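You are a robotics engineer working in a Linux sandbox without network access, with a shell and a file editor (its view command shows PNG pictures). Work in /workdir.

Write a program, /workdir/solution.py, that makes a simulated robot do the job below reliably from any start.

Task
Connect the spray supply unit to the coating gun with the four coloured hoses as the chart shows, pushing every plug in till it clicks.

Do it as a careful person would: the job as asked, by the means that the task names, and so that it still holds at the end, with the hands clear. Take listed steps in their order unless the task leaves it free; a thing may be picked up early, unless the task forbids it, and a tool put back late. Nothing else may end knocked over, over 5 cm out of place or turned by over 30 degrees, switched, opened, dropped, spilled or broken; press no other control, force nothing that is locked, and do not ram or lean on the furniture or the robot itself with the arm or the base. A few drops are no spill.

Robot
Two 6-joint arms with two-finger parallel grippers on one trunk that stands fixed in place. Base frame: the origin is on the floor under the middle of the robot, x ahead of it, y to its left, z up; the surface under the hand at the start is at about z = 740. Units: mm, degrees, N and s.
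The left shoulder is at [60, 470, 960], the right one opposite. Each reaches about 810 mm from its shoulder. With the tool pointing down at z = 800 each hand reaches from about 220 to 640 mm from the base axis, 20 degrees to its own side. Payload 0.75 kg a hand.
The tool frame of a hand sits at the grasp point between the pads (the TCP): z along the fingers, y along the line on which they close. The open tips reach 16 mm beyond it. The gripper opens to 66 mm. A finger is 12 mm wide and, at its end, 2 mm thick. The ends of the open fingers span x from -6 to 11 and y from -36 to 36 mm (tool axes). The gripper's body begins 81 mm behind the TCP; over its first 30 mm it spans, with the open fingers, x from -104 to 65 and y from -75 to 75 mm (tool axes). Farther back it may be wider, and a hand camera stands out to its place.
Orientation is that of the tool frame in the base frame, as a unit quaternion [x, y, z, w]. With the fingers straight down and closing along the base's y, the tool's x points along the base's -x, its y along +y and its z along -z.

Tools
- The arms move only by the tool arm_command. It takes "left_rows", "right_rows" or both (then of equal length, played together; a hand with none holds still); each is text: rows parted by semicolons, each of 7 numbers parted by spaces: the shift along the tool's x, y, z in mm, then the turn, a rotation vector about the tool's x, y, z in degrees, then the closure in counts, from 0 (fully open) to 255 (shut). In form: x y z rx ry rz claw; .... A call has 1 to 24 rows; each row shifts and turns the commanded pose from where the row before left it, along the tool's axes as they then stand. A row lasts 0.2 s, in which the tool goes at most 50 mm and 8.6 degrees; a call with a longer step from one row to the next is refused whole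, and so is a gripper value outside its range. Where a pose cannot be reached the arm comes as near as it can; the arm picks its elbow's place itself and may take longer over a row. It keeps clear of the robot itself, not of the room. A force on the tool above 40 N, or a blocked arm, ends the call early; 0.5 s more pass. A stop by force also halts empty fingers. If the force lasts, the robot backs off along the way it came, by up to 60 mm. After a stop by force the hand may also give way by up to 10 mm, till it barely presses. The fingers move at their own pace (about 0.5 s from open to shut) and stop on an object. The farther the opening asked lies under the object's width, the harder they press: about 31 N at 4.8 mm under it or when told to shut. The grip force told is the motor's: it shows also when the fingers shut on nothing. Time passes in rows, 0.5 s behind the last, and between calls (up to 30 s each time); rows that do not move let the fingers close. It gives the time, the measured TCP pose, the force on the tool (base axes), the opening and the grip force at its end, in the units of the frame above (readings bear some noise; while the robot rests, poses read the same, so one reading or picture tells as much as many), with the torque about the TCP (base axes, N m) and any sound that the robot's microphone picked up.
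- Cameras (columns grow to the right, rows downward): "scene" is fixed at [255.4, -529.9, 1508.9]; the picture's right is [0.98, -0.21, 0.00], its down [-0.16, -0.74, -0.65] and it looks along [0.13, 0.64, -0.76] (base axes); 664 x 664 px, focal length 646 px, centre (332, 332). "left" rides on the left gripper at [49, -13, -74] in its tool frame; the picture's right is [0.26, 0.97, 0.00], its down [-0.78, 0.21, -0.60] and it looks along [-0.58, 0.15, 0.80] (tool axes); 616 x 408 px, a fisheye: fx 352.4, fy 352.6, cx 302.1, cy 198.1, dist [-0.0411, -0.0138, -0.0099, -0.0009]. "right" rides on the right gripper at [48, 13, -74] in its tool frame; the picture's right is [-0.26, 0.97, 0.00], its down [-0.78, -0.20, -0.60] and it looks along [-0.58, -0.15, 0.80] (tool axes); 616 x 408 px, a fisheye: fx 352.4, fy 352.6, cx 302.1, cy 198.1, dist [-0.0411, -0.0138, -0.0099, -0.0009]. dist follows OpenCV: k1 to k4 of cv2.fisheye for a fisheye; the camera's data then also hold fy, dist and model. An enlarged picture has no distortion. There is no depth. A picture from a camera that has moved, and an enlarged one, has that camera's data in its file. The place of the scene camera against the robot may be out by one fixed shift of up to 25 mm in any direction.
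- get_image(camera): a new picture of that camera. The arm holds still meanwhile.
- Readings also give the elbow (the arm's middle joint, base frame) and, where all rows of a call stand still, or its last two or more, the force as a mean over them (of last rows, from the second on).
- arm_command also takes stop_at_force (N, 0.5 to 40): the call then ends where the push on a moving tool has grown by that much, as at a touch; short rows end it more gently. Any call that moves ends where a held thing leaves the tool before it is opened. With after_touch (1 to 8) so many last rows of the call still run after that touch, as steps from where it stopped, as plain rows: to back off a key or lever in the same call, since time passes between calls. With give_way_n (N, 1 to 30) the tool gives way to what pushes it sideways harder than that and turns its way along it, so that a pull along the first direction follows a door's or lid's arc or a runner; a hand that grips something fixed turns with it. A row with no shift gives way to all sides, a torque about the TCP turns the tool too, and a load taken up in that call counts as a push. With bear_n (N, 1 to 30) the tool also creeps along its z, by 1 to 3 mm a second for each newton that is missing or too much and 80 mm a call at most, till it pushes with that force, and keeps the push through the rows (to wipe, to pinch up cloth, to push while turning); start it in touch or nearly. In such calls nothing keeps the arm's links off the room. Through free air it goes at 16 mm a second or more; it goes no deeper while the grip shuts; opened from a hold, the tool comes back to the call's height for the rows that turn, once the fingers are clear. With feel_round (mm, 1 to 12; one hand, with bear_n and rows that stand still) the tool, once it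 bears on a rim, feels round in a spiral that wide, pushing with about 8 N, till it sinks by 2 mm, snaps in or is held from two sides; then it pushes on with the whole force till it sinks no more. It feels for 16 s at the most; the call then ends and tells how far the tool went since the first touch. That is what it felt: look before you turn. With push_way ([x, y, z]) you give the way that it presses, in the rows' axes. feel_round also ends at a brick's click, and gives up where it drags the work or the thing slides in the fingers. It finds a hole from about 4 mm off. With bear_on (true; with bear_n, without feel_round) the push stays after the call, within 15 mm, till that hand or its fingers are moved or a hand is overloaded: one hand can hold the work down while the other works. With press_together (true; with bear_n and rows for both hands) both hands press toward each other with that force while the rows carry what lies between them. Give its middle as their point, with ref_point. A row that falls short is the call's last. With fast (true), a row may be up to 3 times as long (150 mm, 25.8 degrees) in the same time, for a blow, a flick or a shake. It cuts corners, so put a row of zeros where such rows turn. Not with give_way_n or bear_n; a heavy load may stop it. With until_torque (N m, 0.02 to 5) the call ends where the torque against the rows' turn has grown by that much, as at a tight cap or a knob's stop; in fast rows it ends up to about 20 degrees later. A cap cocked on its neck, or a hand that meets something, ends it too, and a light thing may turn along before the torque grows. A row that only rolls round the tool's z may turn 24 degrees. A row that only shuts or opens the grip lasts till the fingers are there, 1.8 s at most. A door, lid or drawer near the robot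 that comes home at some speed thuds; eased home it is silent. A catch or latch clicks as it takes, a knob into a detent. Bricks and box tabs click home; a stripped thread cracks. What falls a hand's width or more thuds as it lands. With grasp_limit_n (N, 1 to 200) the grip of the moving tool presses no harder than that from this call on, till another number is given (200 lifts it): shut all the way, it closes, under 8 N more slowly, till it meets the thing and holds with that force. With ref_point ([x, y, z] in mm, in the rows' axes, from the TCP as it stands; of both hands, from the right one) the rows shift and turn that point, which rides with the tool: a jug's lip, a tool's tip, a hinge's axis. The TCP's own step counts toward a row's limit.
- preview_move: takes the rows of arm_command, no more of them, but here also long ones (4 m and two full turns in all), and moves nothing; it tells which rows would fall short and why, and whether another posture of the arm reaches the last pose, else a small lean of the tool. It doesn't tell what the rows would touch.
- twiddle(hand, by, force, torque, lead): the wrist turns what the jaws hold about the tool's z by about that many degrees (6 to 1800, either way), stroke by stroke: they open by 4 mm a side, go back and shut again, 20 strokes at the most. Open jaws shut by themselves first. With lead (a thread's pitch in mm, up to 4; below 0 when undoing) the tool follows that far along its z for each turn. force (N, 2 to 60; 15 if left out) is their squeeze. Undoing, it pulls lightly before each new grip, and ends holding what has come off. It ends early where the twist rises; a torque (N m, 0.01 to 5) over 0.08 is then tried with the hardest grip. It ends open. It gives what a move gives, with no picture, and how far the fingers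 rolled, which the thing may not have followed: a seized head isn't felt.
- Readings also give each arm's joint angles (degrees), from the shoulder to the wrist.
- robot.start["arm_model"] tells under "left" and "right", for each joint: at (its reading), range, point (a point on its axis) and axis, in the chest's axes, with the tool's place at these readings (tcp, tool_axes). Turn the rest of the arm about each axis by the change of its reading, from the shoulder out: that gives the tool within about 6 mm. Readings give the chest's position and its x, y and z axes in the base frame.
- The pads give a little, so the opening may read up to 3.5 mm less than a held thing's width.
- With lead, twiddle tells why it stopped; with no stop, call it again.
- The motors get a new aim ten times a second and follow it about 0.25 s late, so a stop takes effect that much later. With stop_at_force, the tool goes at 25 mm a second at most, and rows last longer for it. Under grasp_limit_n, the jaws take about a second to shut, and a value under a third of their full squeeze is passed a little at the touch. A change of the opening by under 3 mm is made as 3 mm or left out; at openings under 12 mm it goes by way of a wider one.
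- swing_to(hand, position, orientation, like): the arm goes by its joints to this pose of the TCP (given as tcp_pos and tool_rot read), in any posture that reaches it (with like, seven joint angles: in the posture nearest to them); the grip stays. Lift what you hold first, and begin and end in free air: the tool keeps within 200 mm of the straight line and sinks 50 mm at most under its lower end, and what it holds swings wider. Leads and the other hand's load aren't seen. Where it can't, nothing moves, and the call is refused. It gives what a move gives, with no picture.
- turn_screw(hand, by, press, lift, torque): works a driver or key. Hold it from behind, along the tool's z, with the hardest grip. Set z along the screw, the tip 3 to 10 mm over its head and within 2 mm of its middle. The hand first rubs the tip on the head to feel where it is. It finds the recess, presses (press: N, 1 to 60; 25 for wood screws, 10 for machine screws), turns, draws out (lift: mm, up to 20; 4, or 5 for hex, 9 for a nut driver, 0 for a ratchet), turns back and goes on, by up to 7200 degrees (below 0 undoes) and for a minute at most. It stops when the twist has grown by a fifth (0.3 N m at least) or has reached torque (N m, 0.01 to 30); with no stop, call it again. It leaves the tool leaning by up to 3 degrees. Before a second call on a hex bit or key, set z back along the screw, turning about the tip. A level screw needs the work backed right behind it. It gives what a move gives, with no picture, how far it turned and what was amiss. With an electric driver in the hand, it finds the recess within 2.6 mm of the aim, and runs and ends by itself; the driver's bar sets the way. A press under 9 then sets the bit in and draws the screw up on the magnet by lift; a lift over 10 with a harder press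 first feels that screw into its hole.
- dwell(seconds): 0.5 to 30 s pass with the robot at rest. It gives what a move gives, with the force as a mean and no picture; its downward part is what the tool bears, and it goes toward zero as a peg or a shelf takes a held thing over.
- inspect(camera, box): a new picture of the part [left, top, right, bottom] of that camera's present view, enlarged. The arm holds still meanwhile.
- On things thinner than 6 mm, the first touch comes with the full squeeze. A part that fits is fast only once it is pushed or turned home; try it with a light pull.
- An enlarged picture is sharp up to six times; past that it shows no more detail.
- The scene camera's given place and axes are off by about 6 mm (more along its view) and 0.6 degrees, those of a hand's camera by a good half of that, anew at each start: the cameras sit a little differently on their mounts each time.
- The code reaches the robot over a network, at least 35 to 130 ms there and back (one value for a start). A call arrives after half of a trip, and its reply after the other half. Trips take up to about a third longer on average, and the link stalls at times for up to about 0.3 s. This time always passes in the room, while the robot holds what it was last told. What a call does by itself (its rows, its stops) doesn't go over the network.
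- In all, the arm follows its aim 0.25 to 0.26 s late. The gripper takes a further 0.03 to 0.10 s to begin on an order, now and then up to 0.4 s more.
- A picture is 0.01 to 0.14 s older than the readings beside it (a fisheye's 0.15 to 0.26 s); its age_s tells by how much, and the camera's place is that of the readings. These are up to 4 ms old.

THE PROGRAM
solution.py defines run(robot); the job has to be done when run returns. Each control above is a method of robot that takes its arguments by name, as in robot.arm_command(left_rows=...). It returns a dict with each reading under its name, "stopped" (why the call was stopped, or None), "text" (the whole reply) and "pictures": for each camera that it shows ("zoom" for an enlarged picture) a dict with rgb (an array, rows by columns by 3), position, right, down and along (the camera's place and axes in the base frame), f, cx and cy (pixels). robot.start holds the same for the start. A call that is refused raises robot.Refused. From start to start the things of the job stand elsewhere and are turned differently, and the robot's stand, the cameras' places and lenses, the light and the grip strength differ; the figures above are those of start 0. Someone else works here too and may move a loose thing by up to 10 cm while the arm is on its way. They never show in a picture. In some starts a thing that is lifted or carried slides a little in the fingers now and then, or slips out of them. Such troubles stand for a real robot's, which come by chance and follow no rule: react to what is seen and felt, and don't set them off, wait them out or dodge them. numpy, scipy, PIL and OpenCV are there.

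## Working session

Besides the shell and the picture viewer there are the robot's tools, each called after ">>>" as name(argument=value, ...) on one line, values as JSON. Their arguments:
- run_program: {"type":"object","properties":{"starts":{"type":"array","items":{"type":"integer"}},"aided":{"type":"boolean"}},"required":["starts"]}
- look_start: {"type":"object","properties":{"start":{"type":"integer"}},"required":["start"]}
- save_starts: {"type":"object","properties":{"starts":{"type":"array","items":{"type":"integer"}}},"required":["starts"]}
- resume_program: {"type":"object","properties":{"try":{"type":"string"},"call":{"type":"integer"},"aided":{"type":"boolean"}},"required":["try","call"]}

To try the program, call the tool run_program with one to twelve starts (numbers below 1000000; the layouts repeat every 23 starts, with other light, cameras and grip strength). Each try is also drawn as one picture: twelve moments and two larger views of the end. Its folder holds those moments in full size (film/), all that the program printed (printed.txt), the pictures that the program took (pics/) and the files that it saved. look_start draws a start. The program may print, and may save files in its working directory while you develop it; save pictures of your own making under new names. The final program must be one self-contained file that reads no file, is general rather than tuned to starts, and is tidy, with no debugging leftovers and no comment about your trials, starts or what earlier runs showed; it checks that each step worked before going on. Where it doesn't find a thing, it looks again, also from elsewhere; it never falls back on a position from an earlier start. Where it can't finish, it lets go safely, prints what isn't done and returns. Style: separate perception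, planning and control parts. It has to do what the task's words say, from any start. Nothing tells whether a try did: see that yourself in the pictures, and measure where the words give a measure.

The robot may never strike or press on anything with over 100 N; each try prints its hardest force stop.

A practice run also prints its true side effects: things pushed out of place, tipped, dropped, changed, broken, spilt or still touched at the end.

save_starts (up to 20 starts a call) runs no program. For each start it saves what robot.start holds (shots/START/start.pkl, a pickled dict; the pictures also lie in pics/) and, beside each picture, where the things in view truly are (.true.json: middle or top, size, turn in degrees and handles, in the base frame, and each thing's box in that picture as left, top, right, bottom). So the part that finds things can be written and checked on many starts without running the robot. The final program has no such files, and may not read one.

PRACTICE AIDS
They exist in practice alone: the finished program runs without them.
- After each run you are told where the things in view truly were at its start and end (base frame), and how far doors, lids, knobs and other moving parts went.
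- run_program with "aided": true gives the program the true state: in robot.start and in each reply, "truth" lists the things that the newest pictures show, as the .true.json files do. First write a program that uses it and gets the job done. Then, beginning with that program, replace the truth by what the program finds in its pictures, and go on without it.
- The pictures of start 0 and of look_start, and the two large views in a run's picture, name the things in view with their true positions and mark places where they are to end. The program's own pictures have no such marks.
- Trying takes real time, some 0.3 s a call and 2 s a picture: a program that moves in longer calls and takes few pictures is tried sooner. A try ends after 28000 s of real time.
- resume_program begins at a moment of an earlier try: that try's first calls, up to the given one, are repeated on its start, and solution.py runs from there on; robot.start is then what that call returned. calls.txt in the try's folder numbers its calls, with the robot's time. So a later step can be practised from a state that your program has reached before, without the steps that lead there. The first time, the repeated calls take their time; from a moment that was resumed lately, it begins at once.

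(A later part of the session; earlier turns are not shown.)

View /workdir/tmp/m.png

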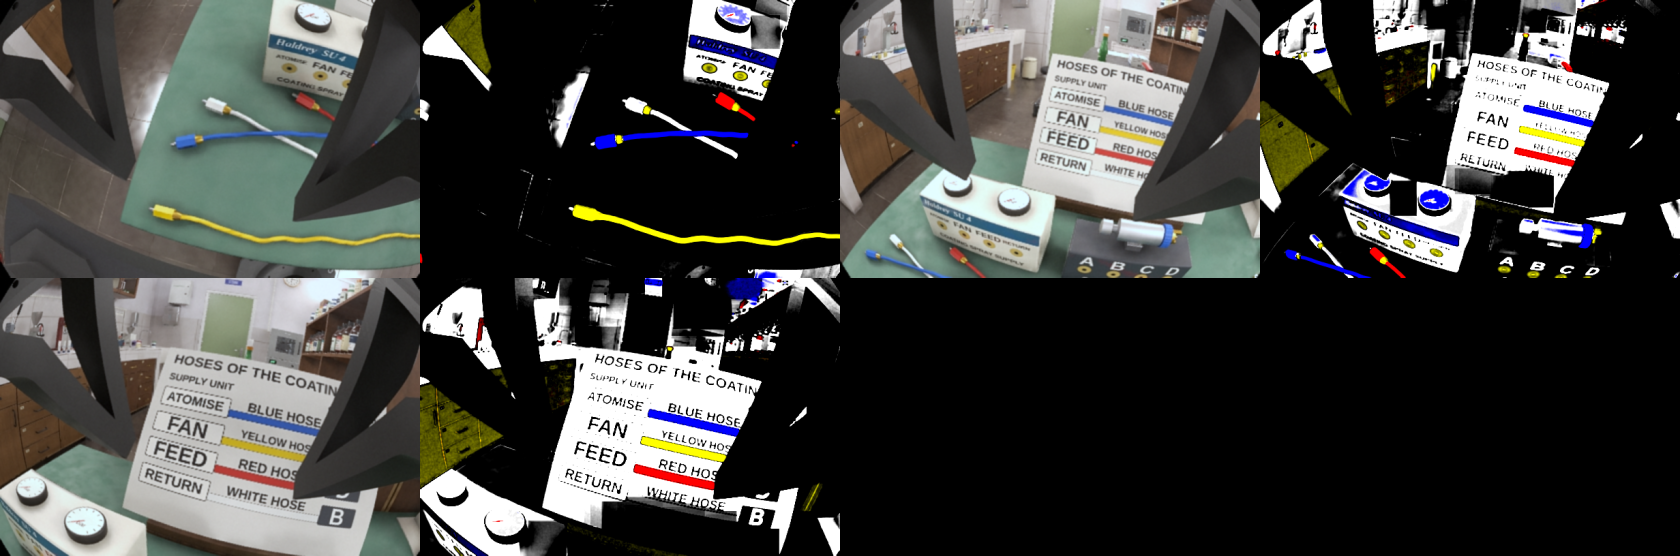

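```bash
cd /workdir && wc -l parts/*.py && cat parts/00_head.py parts/10_vision.py
```

```text
  115 parts/00_head.py
  399 parts/10_vision.py
   71 parts/11_chart.py
  132 parts/12_bench.py
  411 parts/20_plan.py
  183 parts/30_arm.py
  457 parts/40_job.py
  155 parts/90_dev.py
 1923 total
"""Connects the spray supply unit to the coating gun with four hoses, as the chart shows.

The file has three parts. Perception finds sockets, plugs and the chart in the pictures of the hand
cameras. Planning chooses hands, grasps and paths. Control moves the arms and checks every step.
Lengths are in mm and angles in degrees.
"""
import copy
import itertools
import re
from contextlib import suppress
from dataclasses import dataclass, field, replace
from functools import cached_property

import cv2
import numpy as np
from scipy.optimize import least_squares, linear_sum_assignment
from scipy.spatial.transform import Rotation

# The bench and the two units. The units face the robot; each has a row of four sockets.
TABLE = 740.0
SOCKET_Z = TABLE + 50.5
SOCKET_PITCH = 46.0
RING_RADIUS = {'supply': 10.3, 'gun': 10.12}  # the ring's dark rim shows only on the light face
UNIT_HALF_WIDTH = 107.0
UNIT_DEPTH = 110.0
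UNIT_HEIGHT = {'supply': 110.0, 'gun': 90.0}
UNIT_TOP_LOAD = {'supply': (12.0, 125.0), 'gun': (15.0, 135.0)}  # gauges, gun: set back by, height
OUTWARD = {'supply': 1, 'gun': -1}  # the way along y that leads away from the other unit
LABEL_SIZE = {'supply': (45.0, 15.0), 'gun': (26.0, 25.0)}

# The chart leans back behind the units. Each of its bars joins two fields that name sockets.
CHART_LEAN = 19.0
FIELD_SIZE = {'supply': (150.0, 52.0), 'gun': (80.0, 52.0)}

# A plug, in its own frame: the origin is the middle of the hexagon, x points to the tip.
HEX_RADIUS = 8.5
HEX_HALF = 12.8
PLUG_HALF = 23.0
FERRULE_END = 4.25
SEAT = 10.8  # from the middle of a plug that is home to the front of the socket's ring
HOSE_LENGTH = 470.0
HOSE_REACH = 390.0  # along the table, from a socket to the loose end of its hose
VIVID = ('blue', 'yellow', 'red')  # the fourth hose is white

# The gripper, in the tool frame.
TIP_Z = 16.0
TIP_X = (-1.3, 9.0)
FULL_OPENING = 66.0

X_AXIS, Y_AXIS, Z_AXIS = np.eye(3)


def unit_vector(v):
    return v / np.maximum(np.linalg.norm(v, axis=-1, keepdims=True), 1e-9)


def turn(vector):
    return Rotation.from_rotvec(vector, degrees=True).as_matrix()


def turn_of(matrix):
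    return Rotation.from_matrix(matrix).as_rotvec(degrees=True)


def grid(*axes):
    return np.stack(np.meshgrid(*axes, indexing='ij'), -1).reshape(-1, len(axes)).astype(float)


@dataclass(frozen=True, eq=False)
class Pose:
    """A place and an orientation, or a stack of them."""
    p: np.ndarray
    R: np.ndarray = field(default_factory=lambda: np.eye(3))

    def __matmul__(self, other):
        return Pose(self.p + other.p @ self.R.T, self.R @ other.R)

    def inverse(self):
        return Pose(-self.p @ self.R, self.R.T)

    def place(self, points):
        return points @ np.swapaxes(self.R, -1, -2) + (self.p if self.p.ndim == 1 else self.p[:, None])

    def local(self, points):
        return (points - self.p) @ self.R

    def shifted(self, by):
        return Pose(self.p + by, self.R)

    def varied(self, change):
        """The pose after a shift, then a yaw, pitch and roll, all in its own axes."""
        change = np.asarray(change, float)
        return self @ Pose(change[..., :3], Rotation.from_euler('ZYX', change[..., 3:], degrees=True).as_matrix())

    @property
    def heading(self):
        return np.degrees(np.arctan2(self.R[1, 0], self.R[0, 0]))

    @property
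    def tilt(self):
        return np.degrees(np.arcsin(self.R[2, 0]))


@dataclass(frozen=True, eq=False)
class Box:
    """A block whose sides lie along the base axes."""
    low: np.ndarray
    high: np.ndarray

    def distance(self, points):
        gap = np.maximum(self.low - points, points - self.high)
        return np.linalg.norm(np.maximum(gap, 0), axis=-1) + np.minimum(gap.max(-1), 0)

    def planes(self, margin=0.0):
        return np.vstack([np.eye(3), -np.eye(3)]), np.r_[self.high, -self.low] + margin


# ======================================================================================================
# Perception
# ======================================================================================================

def ramp(value, low, high):
    return np.clip((value - low) / (high - low), 0, 1)


def sample(image, pixels):
    """The image's values at these pixels, which may come in an array of any shape."""
    flat = pixels.reshape(-1, 2).astype(np.float32)
    padded = np.resize(flat, (len(flat) // 1000 + 1, 1000, 2)) if len(flat) else np.zeros((1, 1, 2), np.float32)
    values = cv2.remap(image, padded, None, cv2.INTER_LINEAR, borderMode=cv2.BORDER_REPLICATE)
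    return values.reshape(-1, *image.shape[2:])[:len(flat)].reshape(pixels.shape[:-1] + image.shape[2:])


def hidden_by(planes, eye, points):
    """Whether the line from the eye to each point passes through the convex body inside the planes."""
    normals, offsets = planes
    room = offsets - normals @ eye
    rate = (points - eye) @ normals.T
    at = room / np.where(np.abs(rate) < 1e-9, 1e-9, rate)
    return np.where(rate < 0, at, 0).max(-1).clip(0) < np.where(rate >= 0, at, 1).min(-1).clip(None, 1)


def finger_planes(opening, side, margin):
    """One finger as a wedge, in the tool frame; side is +1 or -1."""
    normals = np.array([[0, 0, 1], [0, -side, -0.105], [0, side, 0.46], [-1, 0, 0.39], [1, 0, 0.34], [0, 0, -1]])
    at_tip = np.array([0, -opening / 2, opening / 2 + 2, -TIP_X[0], TIP_X[1], TIP_Z + 62])
    return normals, at_tip + normals[:, 2] * TIP_Z + margin


class View:
    """A picture of a hand camera, with the poses of that camera and of its hand."""

    def __init__(self, picture, hand, mount, opening, joints=None, cast=1.0):
        self.picture, self.hand, self.mount, self.opening = picture, hand, mount, opening
        self.joints, self.cast = joints, cast
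        self.size = np.array(picture['rgb'].shape[1::-1])
        self.camera = hand @ mount
        self.eye = self.camera.p
        self.focal = np.array([picture['f'], picture.get('fy', picture['f'])])
        self.centre = np.array([picture['cx'], picture['cy']])
        self.bend = np.r_[picture['dist'][::-1], 1] if picture.get('model') == 'fisheye' else None

    def from_hand(self, hand):
        return View(self.picture, hand, self.mount, self.opening, self.joints, self.cast)

    def project(self, points):
        local = self.camera.local(points)
        if self.bend is None:
            return local[..., :2] / np.maximum(local[..., 2:], 1) * self.focal + self.centre
        angle = np.minimum(np.arctan2(np.hypot(local[..., :1], local[..., 1:2]), local[..., 2:]), 1.3)
        return unit_vector(local[..., :2]) * angle * np.polyval(self.bend, angle ** 2) * self.focal + self.centre

    def ray(self, pixels):
        flat = (np.asarray(pixels, float) - self.centre) / self.focal
        angle = radius = np.linalg.norm(flat, axis=-1, keepdims=True)
        if self.bend is None:
            angle = np.arctan(radius)
        else:
            for _ in range(8):
                angle = np.minimum(radius / np.polyval(self.bend, angle ** 2), 1.3)
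        return np.concatenate([unit_vector(flat) * np.sin(angle), np.cos(angle)], -1) @ self.camera.R.T

    def at_height(self, pixels, z):
        ray = self.ray(pixels)
        return self.eye + ray * (z - self.eye[2]) / np.minimum(ray[..., 2:], -1e-3)

    def scale(self, point):
        """Pixels to a millimetre at the point."""
        return self.focal[0] / np.linalg.norm(point - self.eye)

    def shows(self, points, boxes=(), margin=1.0):
        """Whether each point is in the picture, and not behind a finger or one of the boxes."""
        pixels = self.project(points)
        seen = ((pixels > 2) & (pixels < self.size - 3)).all(-1)
        for side in (1, -1):
            seen &= ~hidden_by(finger_planes(self.opening, side, margin), self.mount.p, self.hand.local(points))
        for box in boxes:
            seen &= ~hidden_by(box.planes(), self.eye, points)
        return seen

    @cached_property
    def rgb(self):
        return cv2.GaussianBlur((self.picture['rgb'] / self.cast).astype(np.float32), (0, 0), 0.7)

    @cached_property
    def tone(self):
        return cv2.GaussianBlur(np.sqrt(self.picture['rgb'].astype(np.float32) / 255 + 0.02), (0, 0), 1.0)

    @cached_property
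    def goldness(self):
        red, green, blue = cv2.split(self.rgb)
        return (np.minimum(red, green) - blue) / (green + 20)

    @cached_property
    def colours(self):
        """For each hose colour, how much each pixel looks like it, from 0 to 1. Brass counts as yellow."""
        red, green, blue = cv2.split(self.rgb)
        darkest = np.minimum(np.minimum(red, green), blue)
        glare = ramp(darkest, 105, 130)
        yellower, redder = np.minimum(red, green) - blue, red - np.maximum(green, blue)
        maps = {'yellow': np.maximum(ramp(self.goldness, 0.2, 0.42), glare * ramp(yellower, 30, 48))
                * ramp(green / (red + 1), 0.45, 0.6),
                'red': np.maximum(ramp(redder / (red + 20), 0.25, 0.42), glare * ramp(redder, 17, 30)),
                'blue': np.maximum(ramp((blue - np.maximum(green, 1.25 * red)) / (blue + 20), 0.1, 0.25),
                                   glare * ramp(blue - red, 15, 27) * ramp(blue - green, 5, 15))}
        tint = 1 - darkest / (np.maximum(np.maximum(red, green), blue) + 1)
        size = int(np.clip(36 * self.focal[0] / (self.eye[2] - TABLE), 15, 401))
        ground = cv2.morphologyEx(darkest, cv2.MORPH_OPEN, np.ones((size, size), np.uint8))
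        ground = np.maximum(ground, 0.75 * np.median(darkest[green > 1.12 * red + 3].tolist() or [80]))
        maps['white'] = (ramp(darkest / ground, 1.15, 1.45) * ramp(tint, 0.24, 0.15) * ramp(green / (red + 1), 1.2, 1.1)
                         * (1 - np.maximum(maps['red'], maps['blue'])))
        return maps


def colour_cast(view):
    """The camera's gain in each colour against green, from the grey of the fingers."""
    pixels = grid(*(np.arange(10, side - 10, 4) for side in view.size))
    grey = sample(view.rgb, pixels[~view.shows(view.eye + 300 * view.ray(pixels), margin=-3)]) + 1
    return np.median(grey / grey[:, 1:2], axis=0) ** 0.8


# ----- Fitting outlines to the edges in a picture

def line(start, end, count):
    """Points along a straight edge, clear of its ends, with their tangents."""
    start, end = np.asarray(start, float), np.asarray(end, float)
    along = np.linspace(0.1, 0.9, count)[:, None]
    return np.hstack([start + along * (end - start), np.tile(unit_vector(end - start), (count, 1))])


def arc(centre, radius, first, second, angles):
    """Points along a circle, with their tangents."""
    cos, sin = np.cos(np.radians(angles))[:, None], np.sin(np.radians(angles))[:, None]
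    return np.hstack([centre + radius * (cos * first + sin * second), cos * second - sin * first])


def projected_outline(view, pose, outline):
    pixels = view.project(pose.place(outline[:, :3]))
    along = unit_vector(view.project(pose.place(outline[:, :3] + 0.1 * outline[:, 3:])) - pixels)
    return pixels, along[..., ::-1] * [-1, 1]


def nearest_edges(image, pixels, normals, reach, faint):
    """How far along each normal the likeliest edge lies, in pixels, and its strength from 0 to 1."""
    steps = np.arange(-reach - 2, reach + 2.01, 0.5)
    tangents = normals[:, None, ::-1] * [1, -1]
    rows = pixels[:, None] + normals[:, None] * steps[:, None]
    values = sum(sample(image, rows + side * tangents) for side in (-2, 0, 2)) / 3
    rise = np.linalg.norm(values[:, 6:] - values[:, :-6], axis=2)
    offsets = (steps[6:] + steps[:-6])[1:-1] / 2
    before, here, after = rise[:, :-2], rise[:, 1:-1], rise[:, 2:]
    strength = ((here >= before) & (here >= after)) * here ** 2 / (here ** 2 + faint ** 2)
    best = np.arange(len(pixels)), (strength * np.exp(-(offsets / reach) ** 2)).argmax(1)
    bend = np.minimum(before[best] - 2 * here[best] + after[best], -1e-6)
    return offsets[best[1]] + np.clip(0.25 * (before[best] - after[best]) / bend, -0.5, 0.5), strength[best]


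def fit_outline(view, outline_at, prior, spread, change, reaches, faint=0.035):
    """Moves an outline onto the picture's edges.

    The pose is the prior after a change (see Pose.varied) whose parts are expected within spread.
    outline_at(pose) gives the edges that can be seen; reaches tells how far to look in each round, in mm.
    An edge with the contrast faint counts half. Returns the pose and the share of the outline that lies on edges.
    """
    change, spread = np.array(change, float), np.array(spread, float)
    scale = view.scale(prior.p)
    support = 0.0
    for reach in np.maximum(np.array(reaches) * scale, 1.5):
        outline = outline_at(prior.varied(change))
        if len(outline) < 12:
            return prior, 0.0
        pixels, normals = projected_outline(view, prior.varied(change), outline)
        offsets, strength = nearest_edges(view.tone, pixels, normals, reach, faint)
        targets = pixels + normals * offsets[:, None]
        noise = max(reach / 4, 0.5)
        for _ in range(4):
            trials = prior.varied(change + np.vstack([np.zeros(6), 0.01 * np.eye(6)]))
            misses = ((view.project(trials.place(outline[:, :3])) - targets) * normals).sum(-1) / noise
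            slopes = (misses[1:] - misses[0]) / 0.01
            weights = 0.5 * strength / (1 + misses[0] ** 2)
            change -= np.linalg.solve((slopes * weights) @ slopes.T + np.diag(spread ** -2),
                                      (slopes * weights) @ misses[0] + change / spread ** 2)
        support = np.mean(strength * np.exp(-(misses[0] * noise / max(0.15 * scale, 1.0)) ** 2))
    return prior.varied(change), support


# ----- The camera's place on the hand

def fingertip_outline(opening, side):
    """The edges of the fingertips that the camera sees; it sits on the side -side of the tool's y."""
    (front, back), half = TIP_X, opening / 2
    edges = [line((back, side * half, TIP_Z), (back + 6.3, side * half, TIP_Z - 20), 10),
             line((back, -side * (half + 1), TIP_Z), (back + 4.4, -side * (half + 2.4), TIP_Z - 14), 10)]
    for y in (half, -half):
        edges += [line((back, y, TIP_Z), (front, y, TIP_Z), 8),
                  line((front, y, TIP_Z), (front - 2.8, y, TIP_Z - 14), 10)]
    return np.vstack(edges)


def measure_mount(views):
    """The camera's true pose in the tool frame, from where the open fingertips show in the views."""
    mount = views[0].mount
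    outline = fingertip_outline(views[0].opening, -np.sign(mount.p[1]))
    own = [View(view.picture, Pose(np.zeros(3)), mount, view.opening) for view in views]
    shifts = grid(*[np.arange(-9, 9.1, 0.75)] * 3)
    normals = projected_outline(own[0], own[0].hand, outline)[1]
    pixels = own[0].project(outline[:, :3] + shifts[:, None])
    score = 0
    for view in own:
        rise = np.linalg.norm(sample(view.tone, pixels + 2 * normals) - sample(view.tone, pixels - 2 * normals), axis=-1)
        score = score + (rise / (rise + 0.05)).mean(1)
    start = np.r_[shifts[score.argmax()], 0, 0, 0]
    fits = [fit_outline(view, lambda pose: outline, view.hand, [4, 4, 4, 0.01, 0.01, 0.01], start, [1, 0.7, 0.5])
            for view in own]
    best = max(support for _, support in fits)
    return mount.shifted(-np.median([pose.p for pose, support in fits if support > 0.8 * best], axis=0))


# ----- Sockets

def nothing(points):
    return np.zeros(points.shape[:-1], bool)


def find_rings(view, centre, half_size, hidden=nothing):
    """The brass rings of the sockets, as points in the upright plane through centre, the clearest first."""
    ys, zs = (np.arange(-half, half + 0.1) for half in half_size)
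    points = centre + grid([0], ys, zs).reshape(len(ys), len(zs), 3)
    seen = view.shows(points) & ~hidden(points)
    pixels = view.project(points)
    gold, light = sample(view.goldness, pixels).clip(0, 0.6), sample(view.tone[..., 0], pixels)
    radius = np.hypot(*np.mgrid[-18:19, -18:19])

    def mean(image, inner, outer):
        kernel = ((radius >= inner) & (radius <= outer)).astype(np.float32)
        share, total = (cv2.filter2D(part.astype(np.float32), -1, kernel / kernel.sum(), borderType=cv2.BORDER_CONSTANT)
                        for part in (seen, image * seen))
        return total / np.maximum(share, 1e-3), share

    (hole, hole_seen), (ring, ring_seen) = mean(light, 0, 2.3), mean(light, 5.5, 9)
    score = (mean(gold, 5.5, 9)[0] - mean(gold, 14, 17)[0]) * (0.4 + ramp(hole / (ring + 0.01), 1, 0.5)) * (hole < 0.97 * ring)
    score = (score * (hole_seen > 0.5) * (ring_seen > 0.5)).astype(np.float32)
    peaks = (score > 0.11) & (score == cv2.dilate(score, np.ones((25, 25), np.uint8)))
    return points[peaks][np.argsort(-score[peaks])]


def fit_ring(view, guess, radius, spread, hidden=nothing):
    """The middle of a socket's ring, ranged by its size, and how well the ring's outline fits."""
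    circle = arc(np.zeros(3), radius, Y_AXIS, Z_AXIS, np.arange(0, 360, 3.0))

    def outline_at(pose):
        points = pose.place(circle[:, :3])
        return circle[view.shows(points) & ~hidden(points)]

    pose, support = fit_outline(view, outline_at, Pose(guess), [*spread, 1, 1, 0.1], np.zeros(6),
                                [2, 1.4, 1, 0.7, 0.6], faint=0.15)
    return pose.p, support


# ----- Plugs

def lying(place, heading):
    return Pose(np.array(place, float), turn([0, 0, heading]))


def round_plug(plug, margin):
    """The corners of a block round the plug."""
    return plug.place(grid([-1, 1], [-1, 1], [-1, 1]) * (np.array([PLUG_HALF, HEX_RADIUS, 0]) + margin * np.array([1, 1, 0.5])))


def behind_plug(view, plug):
    """A test for whether the plug hides points from the view."""
    half = np.array([PLUG_HALF - 4, HEX_RADIUS, HEX_RADIUS])
    planes = Box(-half - 8 * X_AXIS, half - 5 * X_AXIS).planes(0.7)
    return lambda points: hidden_by(planes, plug.local(view.eye), plug.local(points))


def plug_match(view, colour, poses, boxes=()):
    """How well the picture's colours fit a plug in each of a stack of poses, from about 0 to 1."""
    axis, sight = poses.R[:, :, 0], unit_vector(poses.p - view.eye)
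    side = np.cross(axis, sight)
    sin = np.linalg.norm(side, axis=1, keepdims=True).clip(0.25)
    side, bulge = side / sin, np.sqrt(1 - sin ** 2) / sin
    from_behind = (axis * sight).sum(1, keepdims=True) > 0

    def seen_as(name, along, across):
        along = np.broadcast_to(along, (len(axis), np.shape(along)[-1]))
        points = (poses.p[:, None, None] + along[:, :, None, None] * axis[:, None, None]
                  + np.array(across)[:, None] * side[:, None, None]).reshape(len(axis), -1, 3)
        seen = view.shows(points, boxes, margin=0.5)
        values = sample(view.colours[name], view.project(points))
        return ((values * seen).sum(1) + 0.3) / (seen.sum(1) + 0.6), seen.mean(1)

    front = HEX_HALF + 6.5 * bulge
    rear = np.where(from_behind, -HEX_HALF + 7.5 * bulge, -HEX_HALF - 6.5 * bulge)
    body, shown = seen_as(colour, rear + 2 + np.linspace(0, 1, 6) * (front - rear - 4), [-5.5, -2.5, 0, 2.5, 5.5])
    beside = seen_as(colour, np.linspace(-9, 11, 5), [-11.5, -10, 10, 11.5])[0]
    ahead = seen_as(colour, front + np.array([2.5, 5]) / sin, [-6, -4.5, 4.5, 6])[0]
    neck = seen_as(colour, np.minimum(rear, -HEX_HALF - 5 * bulge) - [5, 8], [-8.5, -7.5, 7.5, 8.5])[0]
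    ferrule = seen_as('yellow', np.minimum(rear, -HEX_HALF + 3 * bulge) - [2.5, 4.5, 6.5], [-2.5, 0, 2.5])[0]
    hose = seen_as(colour, np.array([-27, -31, -35]), [-2, 0, 2])[0]
    return (body * (0.4 + 0.4 * ferrule + 0.2 * hose) - 0.4 * beside - 0.3 * ahead - 0.1 * neck) * ramp(shown, 0.3, 0.7)


def best_match(view, colour, prior, spread, boxes=(), rounds=5):
    """Narrows a random search round the prior. Returns the best change (see Pose.varied) and its match."""
    rng = np.random.default_rng(0)
    spread = np.array(spread, float)
    middle, width = np.zeros(6), spread
    for _ in range(rounds):
        changes = middle + width * rng.standard_normal((300, 6))
        scores = plug_match(view, colour, prior.varied(changes), boxes) - 0.01 * ((changes / spread) ** 2).sum(1)
        elite = changes[np.argsort(-scores)[:25]]
        middle, width = elite.mean(0), elite.std(0) + 0.08 * spread
    return middle, plug_match(view, colour, prior.varied(middle[None]), boxes)[0]


def find_plugs(view, colour, boxes, area=lambda places: True):
    """The plugs of this colour that lie on the table in the area, roughly: (pose, match), the clearest first."""
    thickness = cv2.distanceTransform((view.colours[colour] > 0.5).astype(np.uint8), cv2.DIST_L2, 5)
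    thickness = cv2.GaussianBlur(thickness, (0, 0), 1.5)
    pixels = np.argwhere((thickness > 2) & (thickness == cv2.dilate(thickness, np.ones((7, 7), np.uint8))))
    places = view.at_height(pixels[:, ::-1], TABLE + HEX_RADIUS)
    ranges = np.linalg.norm(places - view.eye, axis=1)
    radii = thickness[tuple(pixels.T)] * ranges / view.focal[0]
    likely = (radii > 4.6) & (radii < 15) & (ranges < 2 * (view.eye[2] - TABLE) + 60)
    likely &= view.shows(places, boxes) & area(places)
    starts = grid([-4, 0, 4], [-4, 0, 4], [0], np.arange(0, 360, 15), [0], [0])
    found, tried = [], []
    for place in places[likely][np.argsort(-radii[likely])]:
        if len(tried) == 10 or any(np.linalg.norm(place - other) < 12 for other in tried):
            continue
        tried.append(place)
        scores = plug_match(view, colour, Pose(place).varied(starts), boxes)
        if scores.max() > 0.3:
            prior = Pose(place).varied(starts[scores.argmax()])
            change, match = best_match(view, colour, prior, [4, 3, 0.5, 10, 1, 0.1], boxes, rounds=4)
            found.append((prior.varied(change), match))
    found.sort(key=lambda plug: -plug[1])
    return [(pose, match) for k, (pose, match) in enumerate(found)
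            if match > 0.55 and all(np.linalg.norm(pose.p - other.p) > 25 for other, _ in found[:k])]


def seated(socket):
    """The pose of a plug that is home in the socket."""
    return Pose(socket - SEAT * X_AXIS)


def find_in_socket(view, colour, socket, boxes):
    """Like find_plugs, for a plug that sticks in the socket, home or not."""
    prior = seated(socket - 3 * X_AXIS)
    change, match = best_match(view, colour, prior, [4, 3, 2, 4, 5, 0.1], boxes)
    return [(prior.varied(change), match)] if match > 0.55 and np.abs(change[:3]).max() < 11 else []


def plug_outline(view, pose):
    """The edges of the hexagon and of the ferrule's end that the view shows."""
    eye = pose.local(view.eye)
    angles = np.radians(np.arange(0, 360, 60))
    corners = HEX_RADIUS * np.c_[0 * angles, np.sin(angles), np.cos(angles)]
    middles = (corners + np.roll(corners, -1, 0)) / 2
    facing = ((eye - middles) * middles).sum(1) > 0
    half = HEX_HALF * X_AXIS
    edges = []
    for k, corner in enumerate(corners):
        if facing[k] or facing[k - 1]:
            edges.append(line(corner - half, corner + half, 12))
        if facing[k]:
            edges += [line(corner + end, corners[(k + 1) % 6] + end, 7) for end in (half, -half)]
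    up = unit_vector(eye * [0, 1, 1])
    edges.append(arc(-(PLUG_HALF - 0.4) * X_AXIS, FERRULE_END, up, np.cross(X_AXIS, up), np.linspace(-70, 70, 10)))
    edges = np.vstack(edges)
    return edges[view.shows(pose.place(edges[:, :3]), margin=0.4)]


def fit_plug(view, colour, prior, spread, boxes=()):
    """The exact pose of a plug near the prior, how well its edges fit and how well its colours do."""
    spread = np.r_[spread, 1e3]
    rough = best_match(view, colour, prior, np.r_[spread[:5], 0.1], boxes)[0]
    fits = []
    for start, roll in itertools.product((rough[:5], np.zeros(5)), (0, 15, 30, 45)):
        pose, support = fit_outline(view, lambda at: plug_outline(view, at), prior, spread, np.r_[start, roll],
                                    [2.5, 2, 1.4, 1, 0.6, 0.4])
        fits.append((pose, support, plug_match(view, colour, pose.varied(np.zeros((1, 6))), boxes)[0]))
    return max(fits, key=lambda fit: fit[1] + 0.5 * fit[2])


def stand_out(view, colour, socket, boxes):
    """How far the plug in the socket stands out of its seat: infinite if the socket is empty, NaN if that is unclear."""
    fits = [fit_plug(view, colour, seated(socket - out * X_AXIS), [2.5, 2.5, 2, 2, 2], boxes) for out in (0, 4, 8)]
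    plug, support, _ = max(fits, key=lambda fit: fit[1])
    if support > 0.45:
        return seated(socket).p[0] - view.at_height(view.project(plug.p), socket[2])[0]
    return np.inf if len(find_rings(view, socket, (20, 20))) else np.nan
```

```bash
cd /workdir && cat parts/11_chart.py parts/12_bench.py
```

```text
# ----- The chart

def rectangle(frame, size, step):
    """Rows of points over an upright rectangle round the frame's origin, in the order in which one reads."""
    ys, zs = (np.arange(side / 2, -side / 2 - 0.01, -step) for side in size)
    return frame.place(grid([0], ys, zs).reshape(len(ys), len(zs), 3).swapaxes(0, 1))


def label_points(socket, unit):
    """Points over the label above a socket."""
    return rectangle(Pose(socket + (13.5 + LABEL_SIZE[unit][1] / 2) * Z_AXIS), LABEL_SIZE[unit], 0.25)


def printed(view, points):
    return sample(view.tone[..., 1], view.project(points))


def chart_bar(view, colour, around):
    """The left and the right end of what shows of the chart's bar in this colour; or None. The chart is near around."""
    points = rectangle(Pose(around, turn([0, CHART_LEAN, 0])), (800, 220), 2.0)
    pixels = view.project(points)
    paper = sample(view.tone, pixels).min(-1)
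    coloured = (sample(view.colours[colour], pixels) > 0.5) & view.shows(points)
    count, parts = cv2.connectedComponents(coloured.astype(np.uint8))
    bars = {}
    for part in (parts == k for k in range(1, count)):
        if part.sum() > 80:
            spreads, axes = np.linalg.eigh(np.cov(points[part].T))
            thickness, length = np.sqrt(12 * spreads[1:].clip(0))
            beside = (np.roll(part, 5, 0) | np.roll(part, -5, 0)) & ~part
            if 6 < thickness < 20 and length > 3 * thickness and abs(axes[2, 2]) < 0.6:
                half = axes[:, 2] * np.sign(axes[1, 2]) * length / 2
                bars[length * np.median(paper[beside]) ** 4] = points[part].mean(0) + [half, -half]
    return bars[max(bars)] if bars else None


def chart_fields(view, unit, around):
    """For each colour whose bar shows, points over the field that names its socket on the unit."""
    bars = {colour: chart_bar(view, colour, around) for colour in VIVID}
    bars = {colour: ends[::OUTWARD[unit]] for colour, ends in bars.items() if ends is not None}
    if not bars:
        return {}
    level = [end - view.at_height(view.project(other), end[2]) for end, other in bars.values()]
    way = unit_vector(sum(each * (each @ each) for each in level))
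    board = turn([0, 0, -np.degrees(np.arctan(way[0] / way[1]))]) @ turn([0, CHART_LEAN, 0])
    offset = way * (FIELD_SIZE[unit][0] / 2 - 8) + 4 * Z_AXIS
    return {colour: rectangle(Pose(end + offset, board), FIELD_SIZE[unit], 0.5) for colour, (end, _) in bars.items()}


def likeness(print_on_chart, label):
    """How well the label, at whatever size, matches a part of the chart's print; up to 1."""
    chart, best = cv2.GaussianBlur(print_on_chart, (0, 0), 1.2), 0.0
    for scale, aspect in itertools.product(np.geomspace(0.45, 1.2, 21), (0.86, 0.93, 1, 1.07, 1.15)):
        sized = cv2.GaussianBlur(cv2.resize(label, None, fx=scale * aspect, fy=scale, interpolation=cv2.INTER_AREA), (0, 0), 1.0)
        if np.all(np.less(sized.shape, chart.shape)):
            best = max(best, cv2.matchTemplate(chart, sized, cv2.TM_CCOEFF_NORMED).max())
    return best


def read_column(view, fields, labels):
    """For each hose colour, the index of the socket whose label the chart gives for it; None if that is unclear.

    The white bar hardly shows on the paper, so the white hose gets the socket that is left over.
    """
    scores = np.array([[likeness(printed(view, points), label) for label in labels] for points in fields.values()])
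    indices, (second, best) = scores.argmax(1), np.sort(scores).T[-2:]
    if best.min() < 0.72 or (best - second).min() < 0.1 or len(set(indices)) < len(fields):
        return None
    return {**dict(zip(fields, indices)), 'white': (set(range(len(labels))) - set(indices)).pop()}


def clutter(view, colour, plug, boxes):
    """What else lies round a plug: points on the tops of the other hoses and plugs."""
    steps = np.arange(-64, 64.1, 1.0)
    level = lying([*plug.p[:2], plug.p[2] - 3], plug.heading)
    local = grid(steps, steps, [0]).reshape(len(steps), len(steps), 3)
    points = level.place(local)
    body = Box(np.array([-PLUG_HALF, -HEX_RADIUS, -HEX_RADIUS]), np.array([PLUG_HALF, HEX_RADIUS, HEX_RADIUS]))
    seen = view.shows(points, boxes) & ~hidden_by(body.planes(1.0), plug.local(view.eye), plug.local(points))
    own_hose = (local[..., 0] < -15) & (np.abs(local[..., 1]) < 3 - 0.2 * local[..., 0])
    pixels = view.project(points)
    found = []
    for name, image in view.colours.items():
        covered = (sample(image, pixels) > 0.6) & seen & ~(own_hose & (name == colour))
        inside = cv2.distanceTransform(covered.astype(np.uint8), cv2.DIST_L2, 3)
        thick = cv2.dilate((inside > 6).astype(np.uint8), np.ones((9, 9), np.uint8))
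        top = np.where(thick, np.minimum(6 + 2 * inside, 15), np.minimum(3 + 2 * inside, 7)) - 4.5
        found.append((points + top[..., None] * Z_AXIS)[::2, ::2][inside[::2, ::2] > 1.2])
    return np.vstack(found)


def hose_traces(view, points, boxes):
    """For each colour, how wide the hose shows in each row of points, and where its middle lies in that row."""
    pixels, seen = view.project(points), view.shows(points, boxes)
    traces = {}
    for colour, image in view.colours.items():
        covered = ((sample(image, pixels) > 0.5) & seen).astype(np.uint8)
        _, parts, sizes, _ = cv2.connectedComponentsWithStats(cv2.morphologyEx(covered, cv2.MORPH_OPEN, np.ones((2, 2))))
        covered = (parts > 0) & (sizes[parts, cv2.CC_STAT_HEIGHT] > 25)
        widths = covered.sum(1)
        traces[colour] = widths, (covered * points[..., 0]).sum(1) / widths.clip(1)
    return traces


def crossings(view, middle, boxes):
    """Where loose hoses cross near the middle: the upper one's colour, the lower one's and the y of the place."""
    ys, xs = np.arange(-180, 181.0), np.arange(-145, 146.0)
    points = middle + grid(ys, xs, [5]).reshape(len(ys), len(xs), 3)[..., [1, 0, 2]]
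    traces, found = hose_traces(view, points, boxes), []
    for upper, lower in itertools.permutations(traces, 2):
        (over, first), (under, second) = traces[upper], traces[lower]
        apart = np.flatnonzero((over > 4) & (under > 4) & (np.abs(np.abs(first - second) - 14) < 8))
        for a, b in zip(apart, apart[1:]):
            if (first - second)[a] * (first - second)[b] < 0 and over[a:b].min() > 3 > under[a:b].min():
                found.append((upper, lower, middle[1] + ys[(a + b) // 2]))
    return found


def socket_row(view, unit):
    """The longest row of the unit's sockets in the view, from left to right. The supply unit has the light face."""
    found = []
    for ahead in (140, 175, 220, 275, 340):
        rings = find_rings(view, np.array([view.eye[0] + ahead, view.eye[1], SOCKET_Z]), (300, 80))
        found += [ring for ring in view.at_height(view.project(rings), SOCKET_Z)
                  if 0.8 < (ring[0] - view.eye[0]) / ahead < 1.25 and all(np.linalg.norm(ring - other) > 15 for other in found)]
    rings = []
    for ring in sorted(found, key=lambda point: -point[1]):
        light, beside = (np.median(sample(view.tone[..., 1], view.project(ring + grid([0], ys, [-2, 0, 2]))))
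                         for ys in ([-7, 7], [-20, 20]))
        if (beside > 0.88 * light) == (unit == 'supply'):
            rings.append(ring)
    rows = []
    for ring in rings:
        row = next((row for row in rows if abs(row[-1][1] - ring[1] - SOCKET_PITCH) < 6
                    and abs(row[-1][0] - ring[0]) < 11), None)
        if row is None:
            rows.append([ring])
        else:
            row.append(ring)
    return np.array(max(rows, key=len, default=[]))


def known_rings(view, sockets):
    """Which of a row of sockets the view shows, and where."""
    rings = find_rings(view, sockets.mean(0), (115, 45))[:6]
    if not len(rings):
        return [], []
    offsets = (rings[:, None] - sockets).reshape(-1, 3)
    gaps = np.linalg.norm(rings[:, None] - sockets - offsets[:, None, None], axis=-1)
    best = gaps[np.argmax((gaps < 6).sum((1, 2)) - np.linalg.norm(offsets, axis=1) / 40)]
    indices = np.flatnonzero(best.min(0) < 6)
    return indices, rings[best.argmin(0)[indices]]


def sharpened(view, rings, unit):
    """The rings' places after a fit of their outlines, where that fits."""
    fits = [fit_ring(view, ring, RING_RADIUS[unit], [6, 6, 6]) for ring in rings]
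    return np.array([place if support > 0.4 else ring for ring, (place, support) in zip(rings, fits)])


class Bench:
    """Where the two units stand, and how each arm truly lies against its readings."""
    ERRORS = np.array([1.2, 0.8, 1.2, 3.5, 2, 2.5, 1.5, 1.5, 2, 0.35, 0.35, 0.35])  # see Chain.corrected

    def __init__(self, start):
        self.middles = {}
        self.chains = {side: Chain(start, side) for side in ('left', 'right')}
        self.sightings = []

    def socket(self, unit, index):
        return np.array([*self.middles[unit], SOCKET_Z]) + np.multiply.outer(1.5 - index, SOCKET_PITCH * Y_AXIS)

    def boxes(self):
        boxes = []
        for unit, (x, y) in self.middles.items():
            for set_back, height in ((0, UNIT_HEIGHT[unit]), UNIT_TOP_LOAD[unit]):
                boxes.append(Box(np.array([x + set_back, y - UNIT_HALF_WIDTH + set_back, TABLE - 50]),
                                 np.array([x + UNIT_DEPTH, y + UNIT_HALF_WIDTH - set_back, TABLE + height])))
        return boxes

    def add_rings(self, side, view, unit, indices, rings):
        """Takes in some of a unit's rings as a hand saw them (all of them the first time), and fits everything anew."""
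        self.middles.setdefault(unit, rings.mean(0)[:2])
        self.sightings.append((side, view, unit, np.array(indices), view.project(rings)))
        units, given = list(self.middles), [chain.given for chain in self.chains.values()]
        count = 2 * len(self.ERRORS)

        def misses(values):
            errors = values[:count].reshape(2, -1) * self.ERRORS
            self.chains = {chain.side: chain.corrected(error) for chain, error in zip(given, errors)}
            self.middles = dict(zip(units, values[count:].reshape(-1, 2)))
            parts = [values[:count], np.diff(values[count::2]) / 2]  # the units stand side by side
            for seen_by, seen, name, sockets, pixels in self.sightings:
                moved = seen.from_hand(self.chains[seen_by].forward(seen.joints)[0])
                miss = moved.project(self.socket(name, sockets)) - pixels
                parts += [(miss - miss.mean(0)).ravel() / 0.5, miss.mean(0) / 0.9]
            return np.concatenate(parts)

        first = np.r_[np.zeros(count), np.ravel([self.middles[name] for name in units])]
        rough = least_squares(misses, first).x
        misses(least_squares(misses, rough, loss='soft_l1', f_scale=2.0).x)
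```

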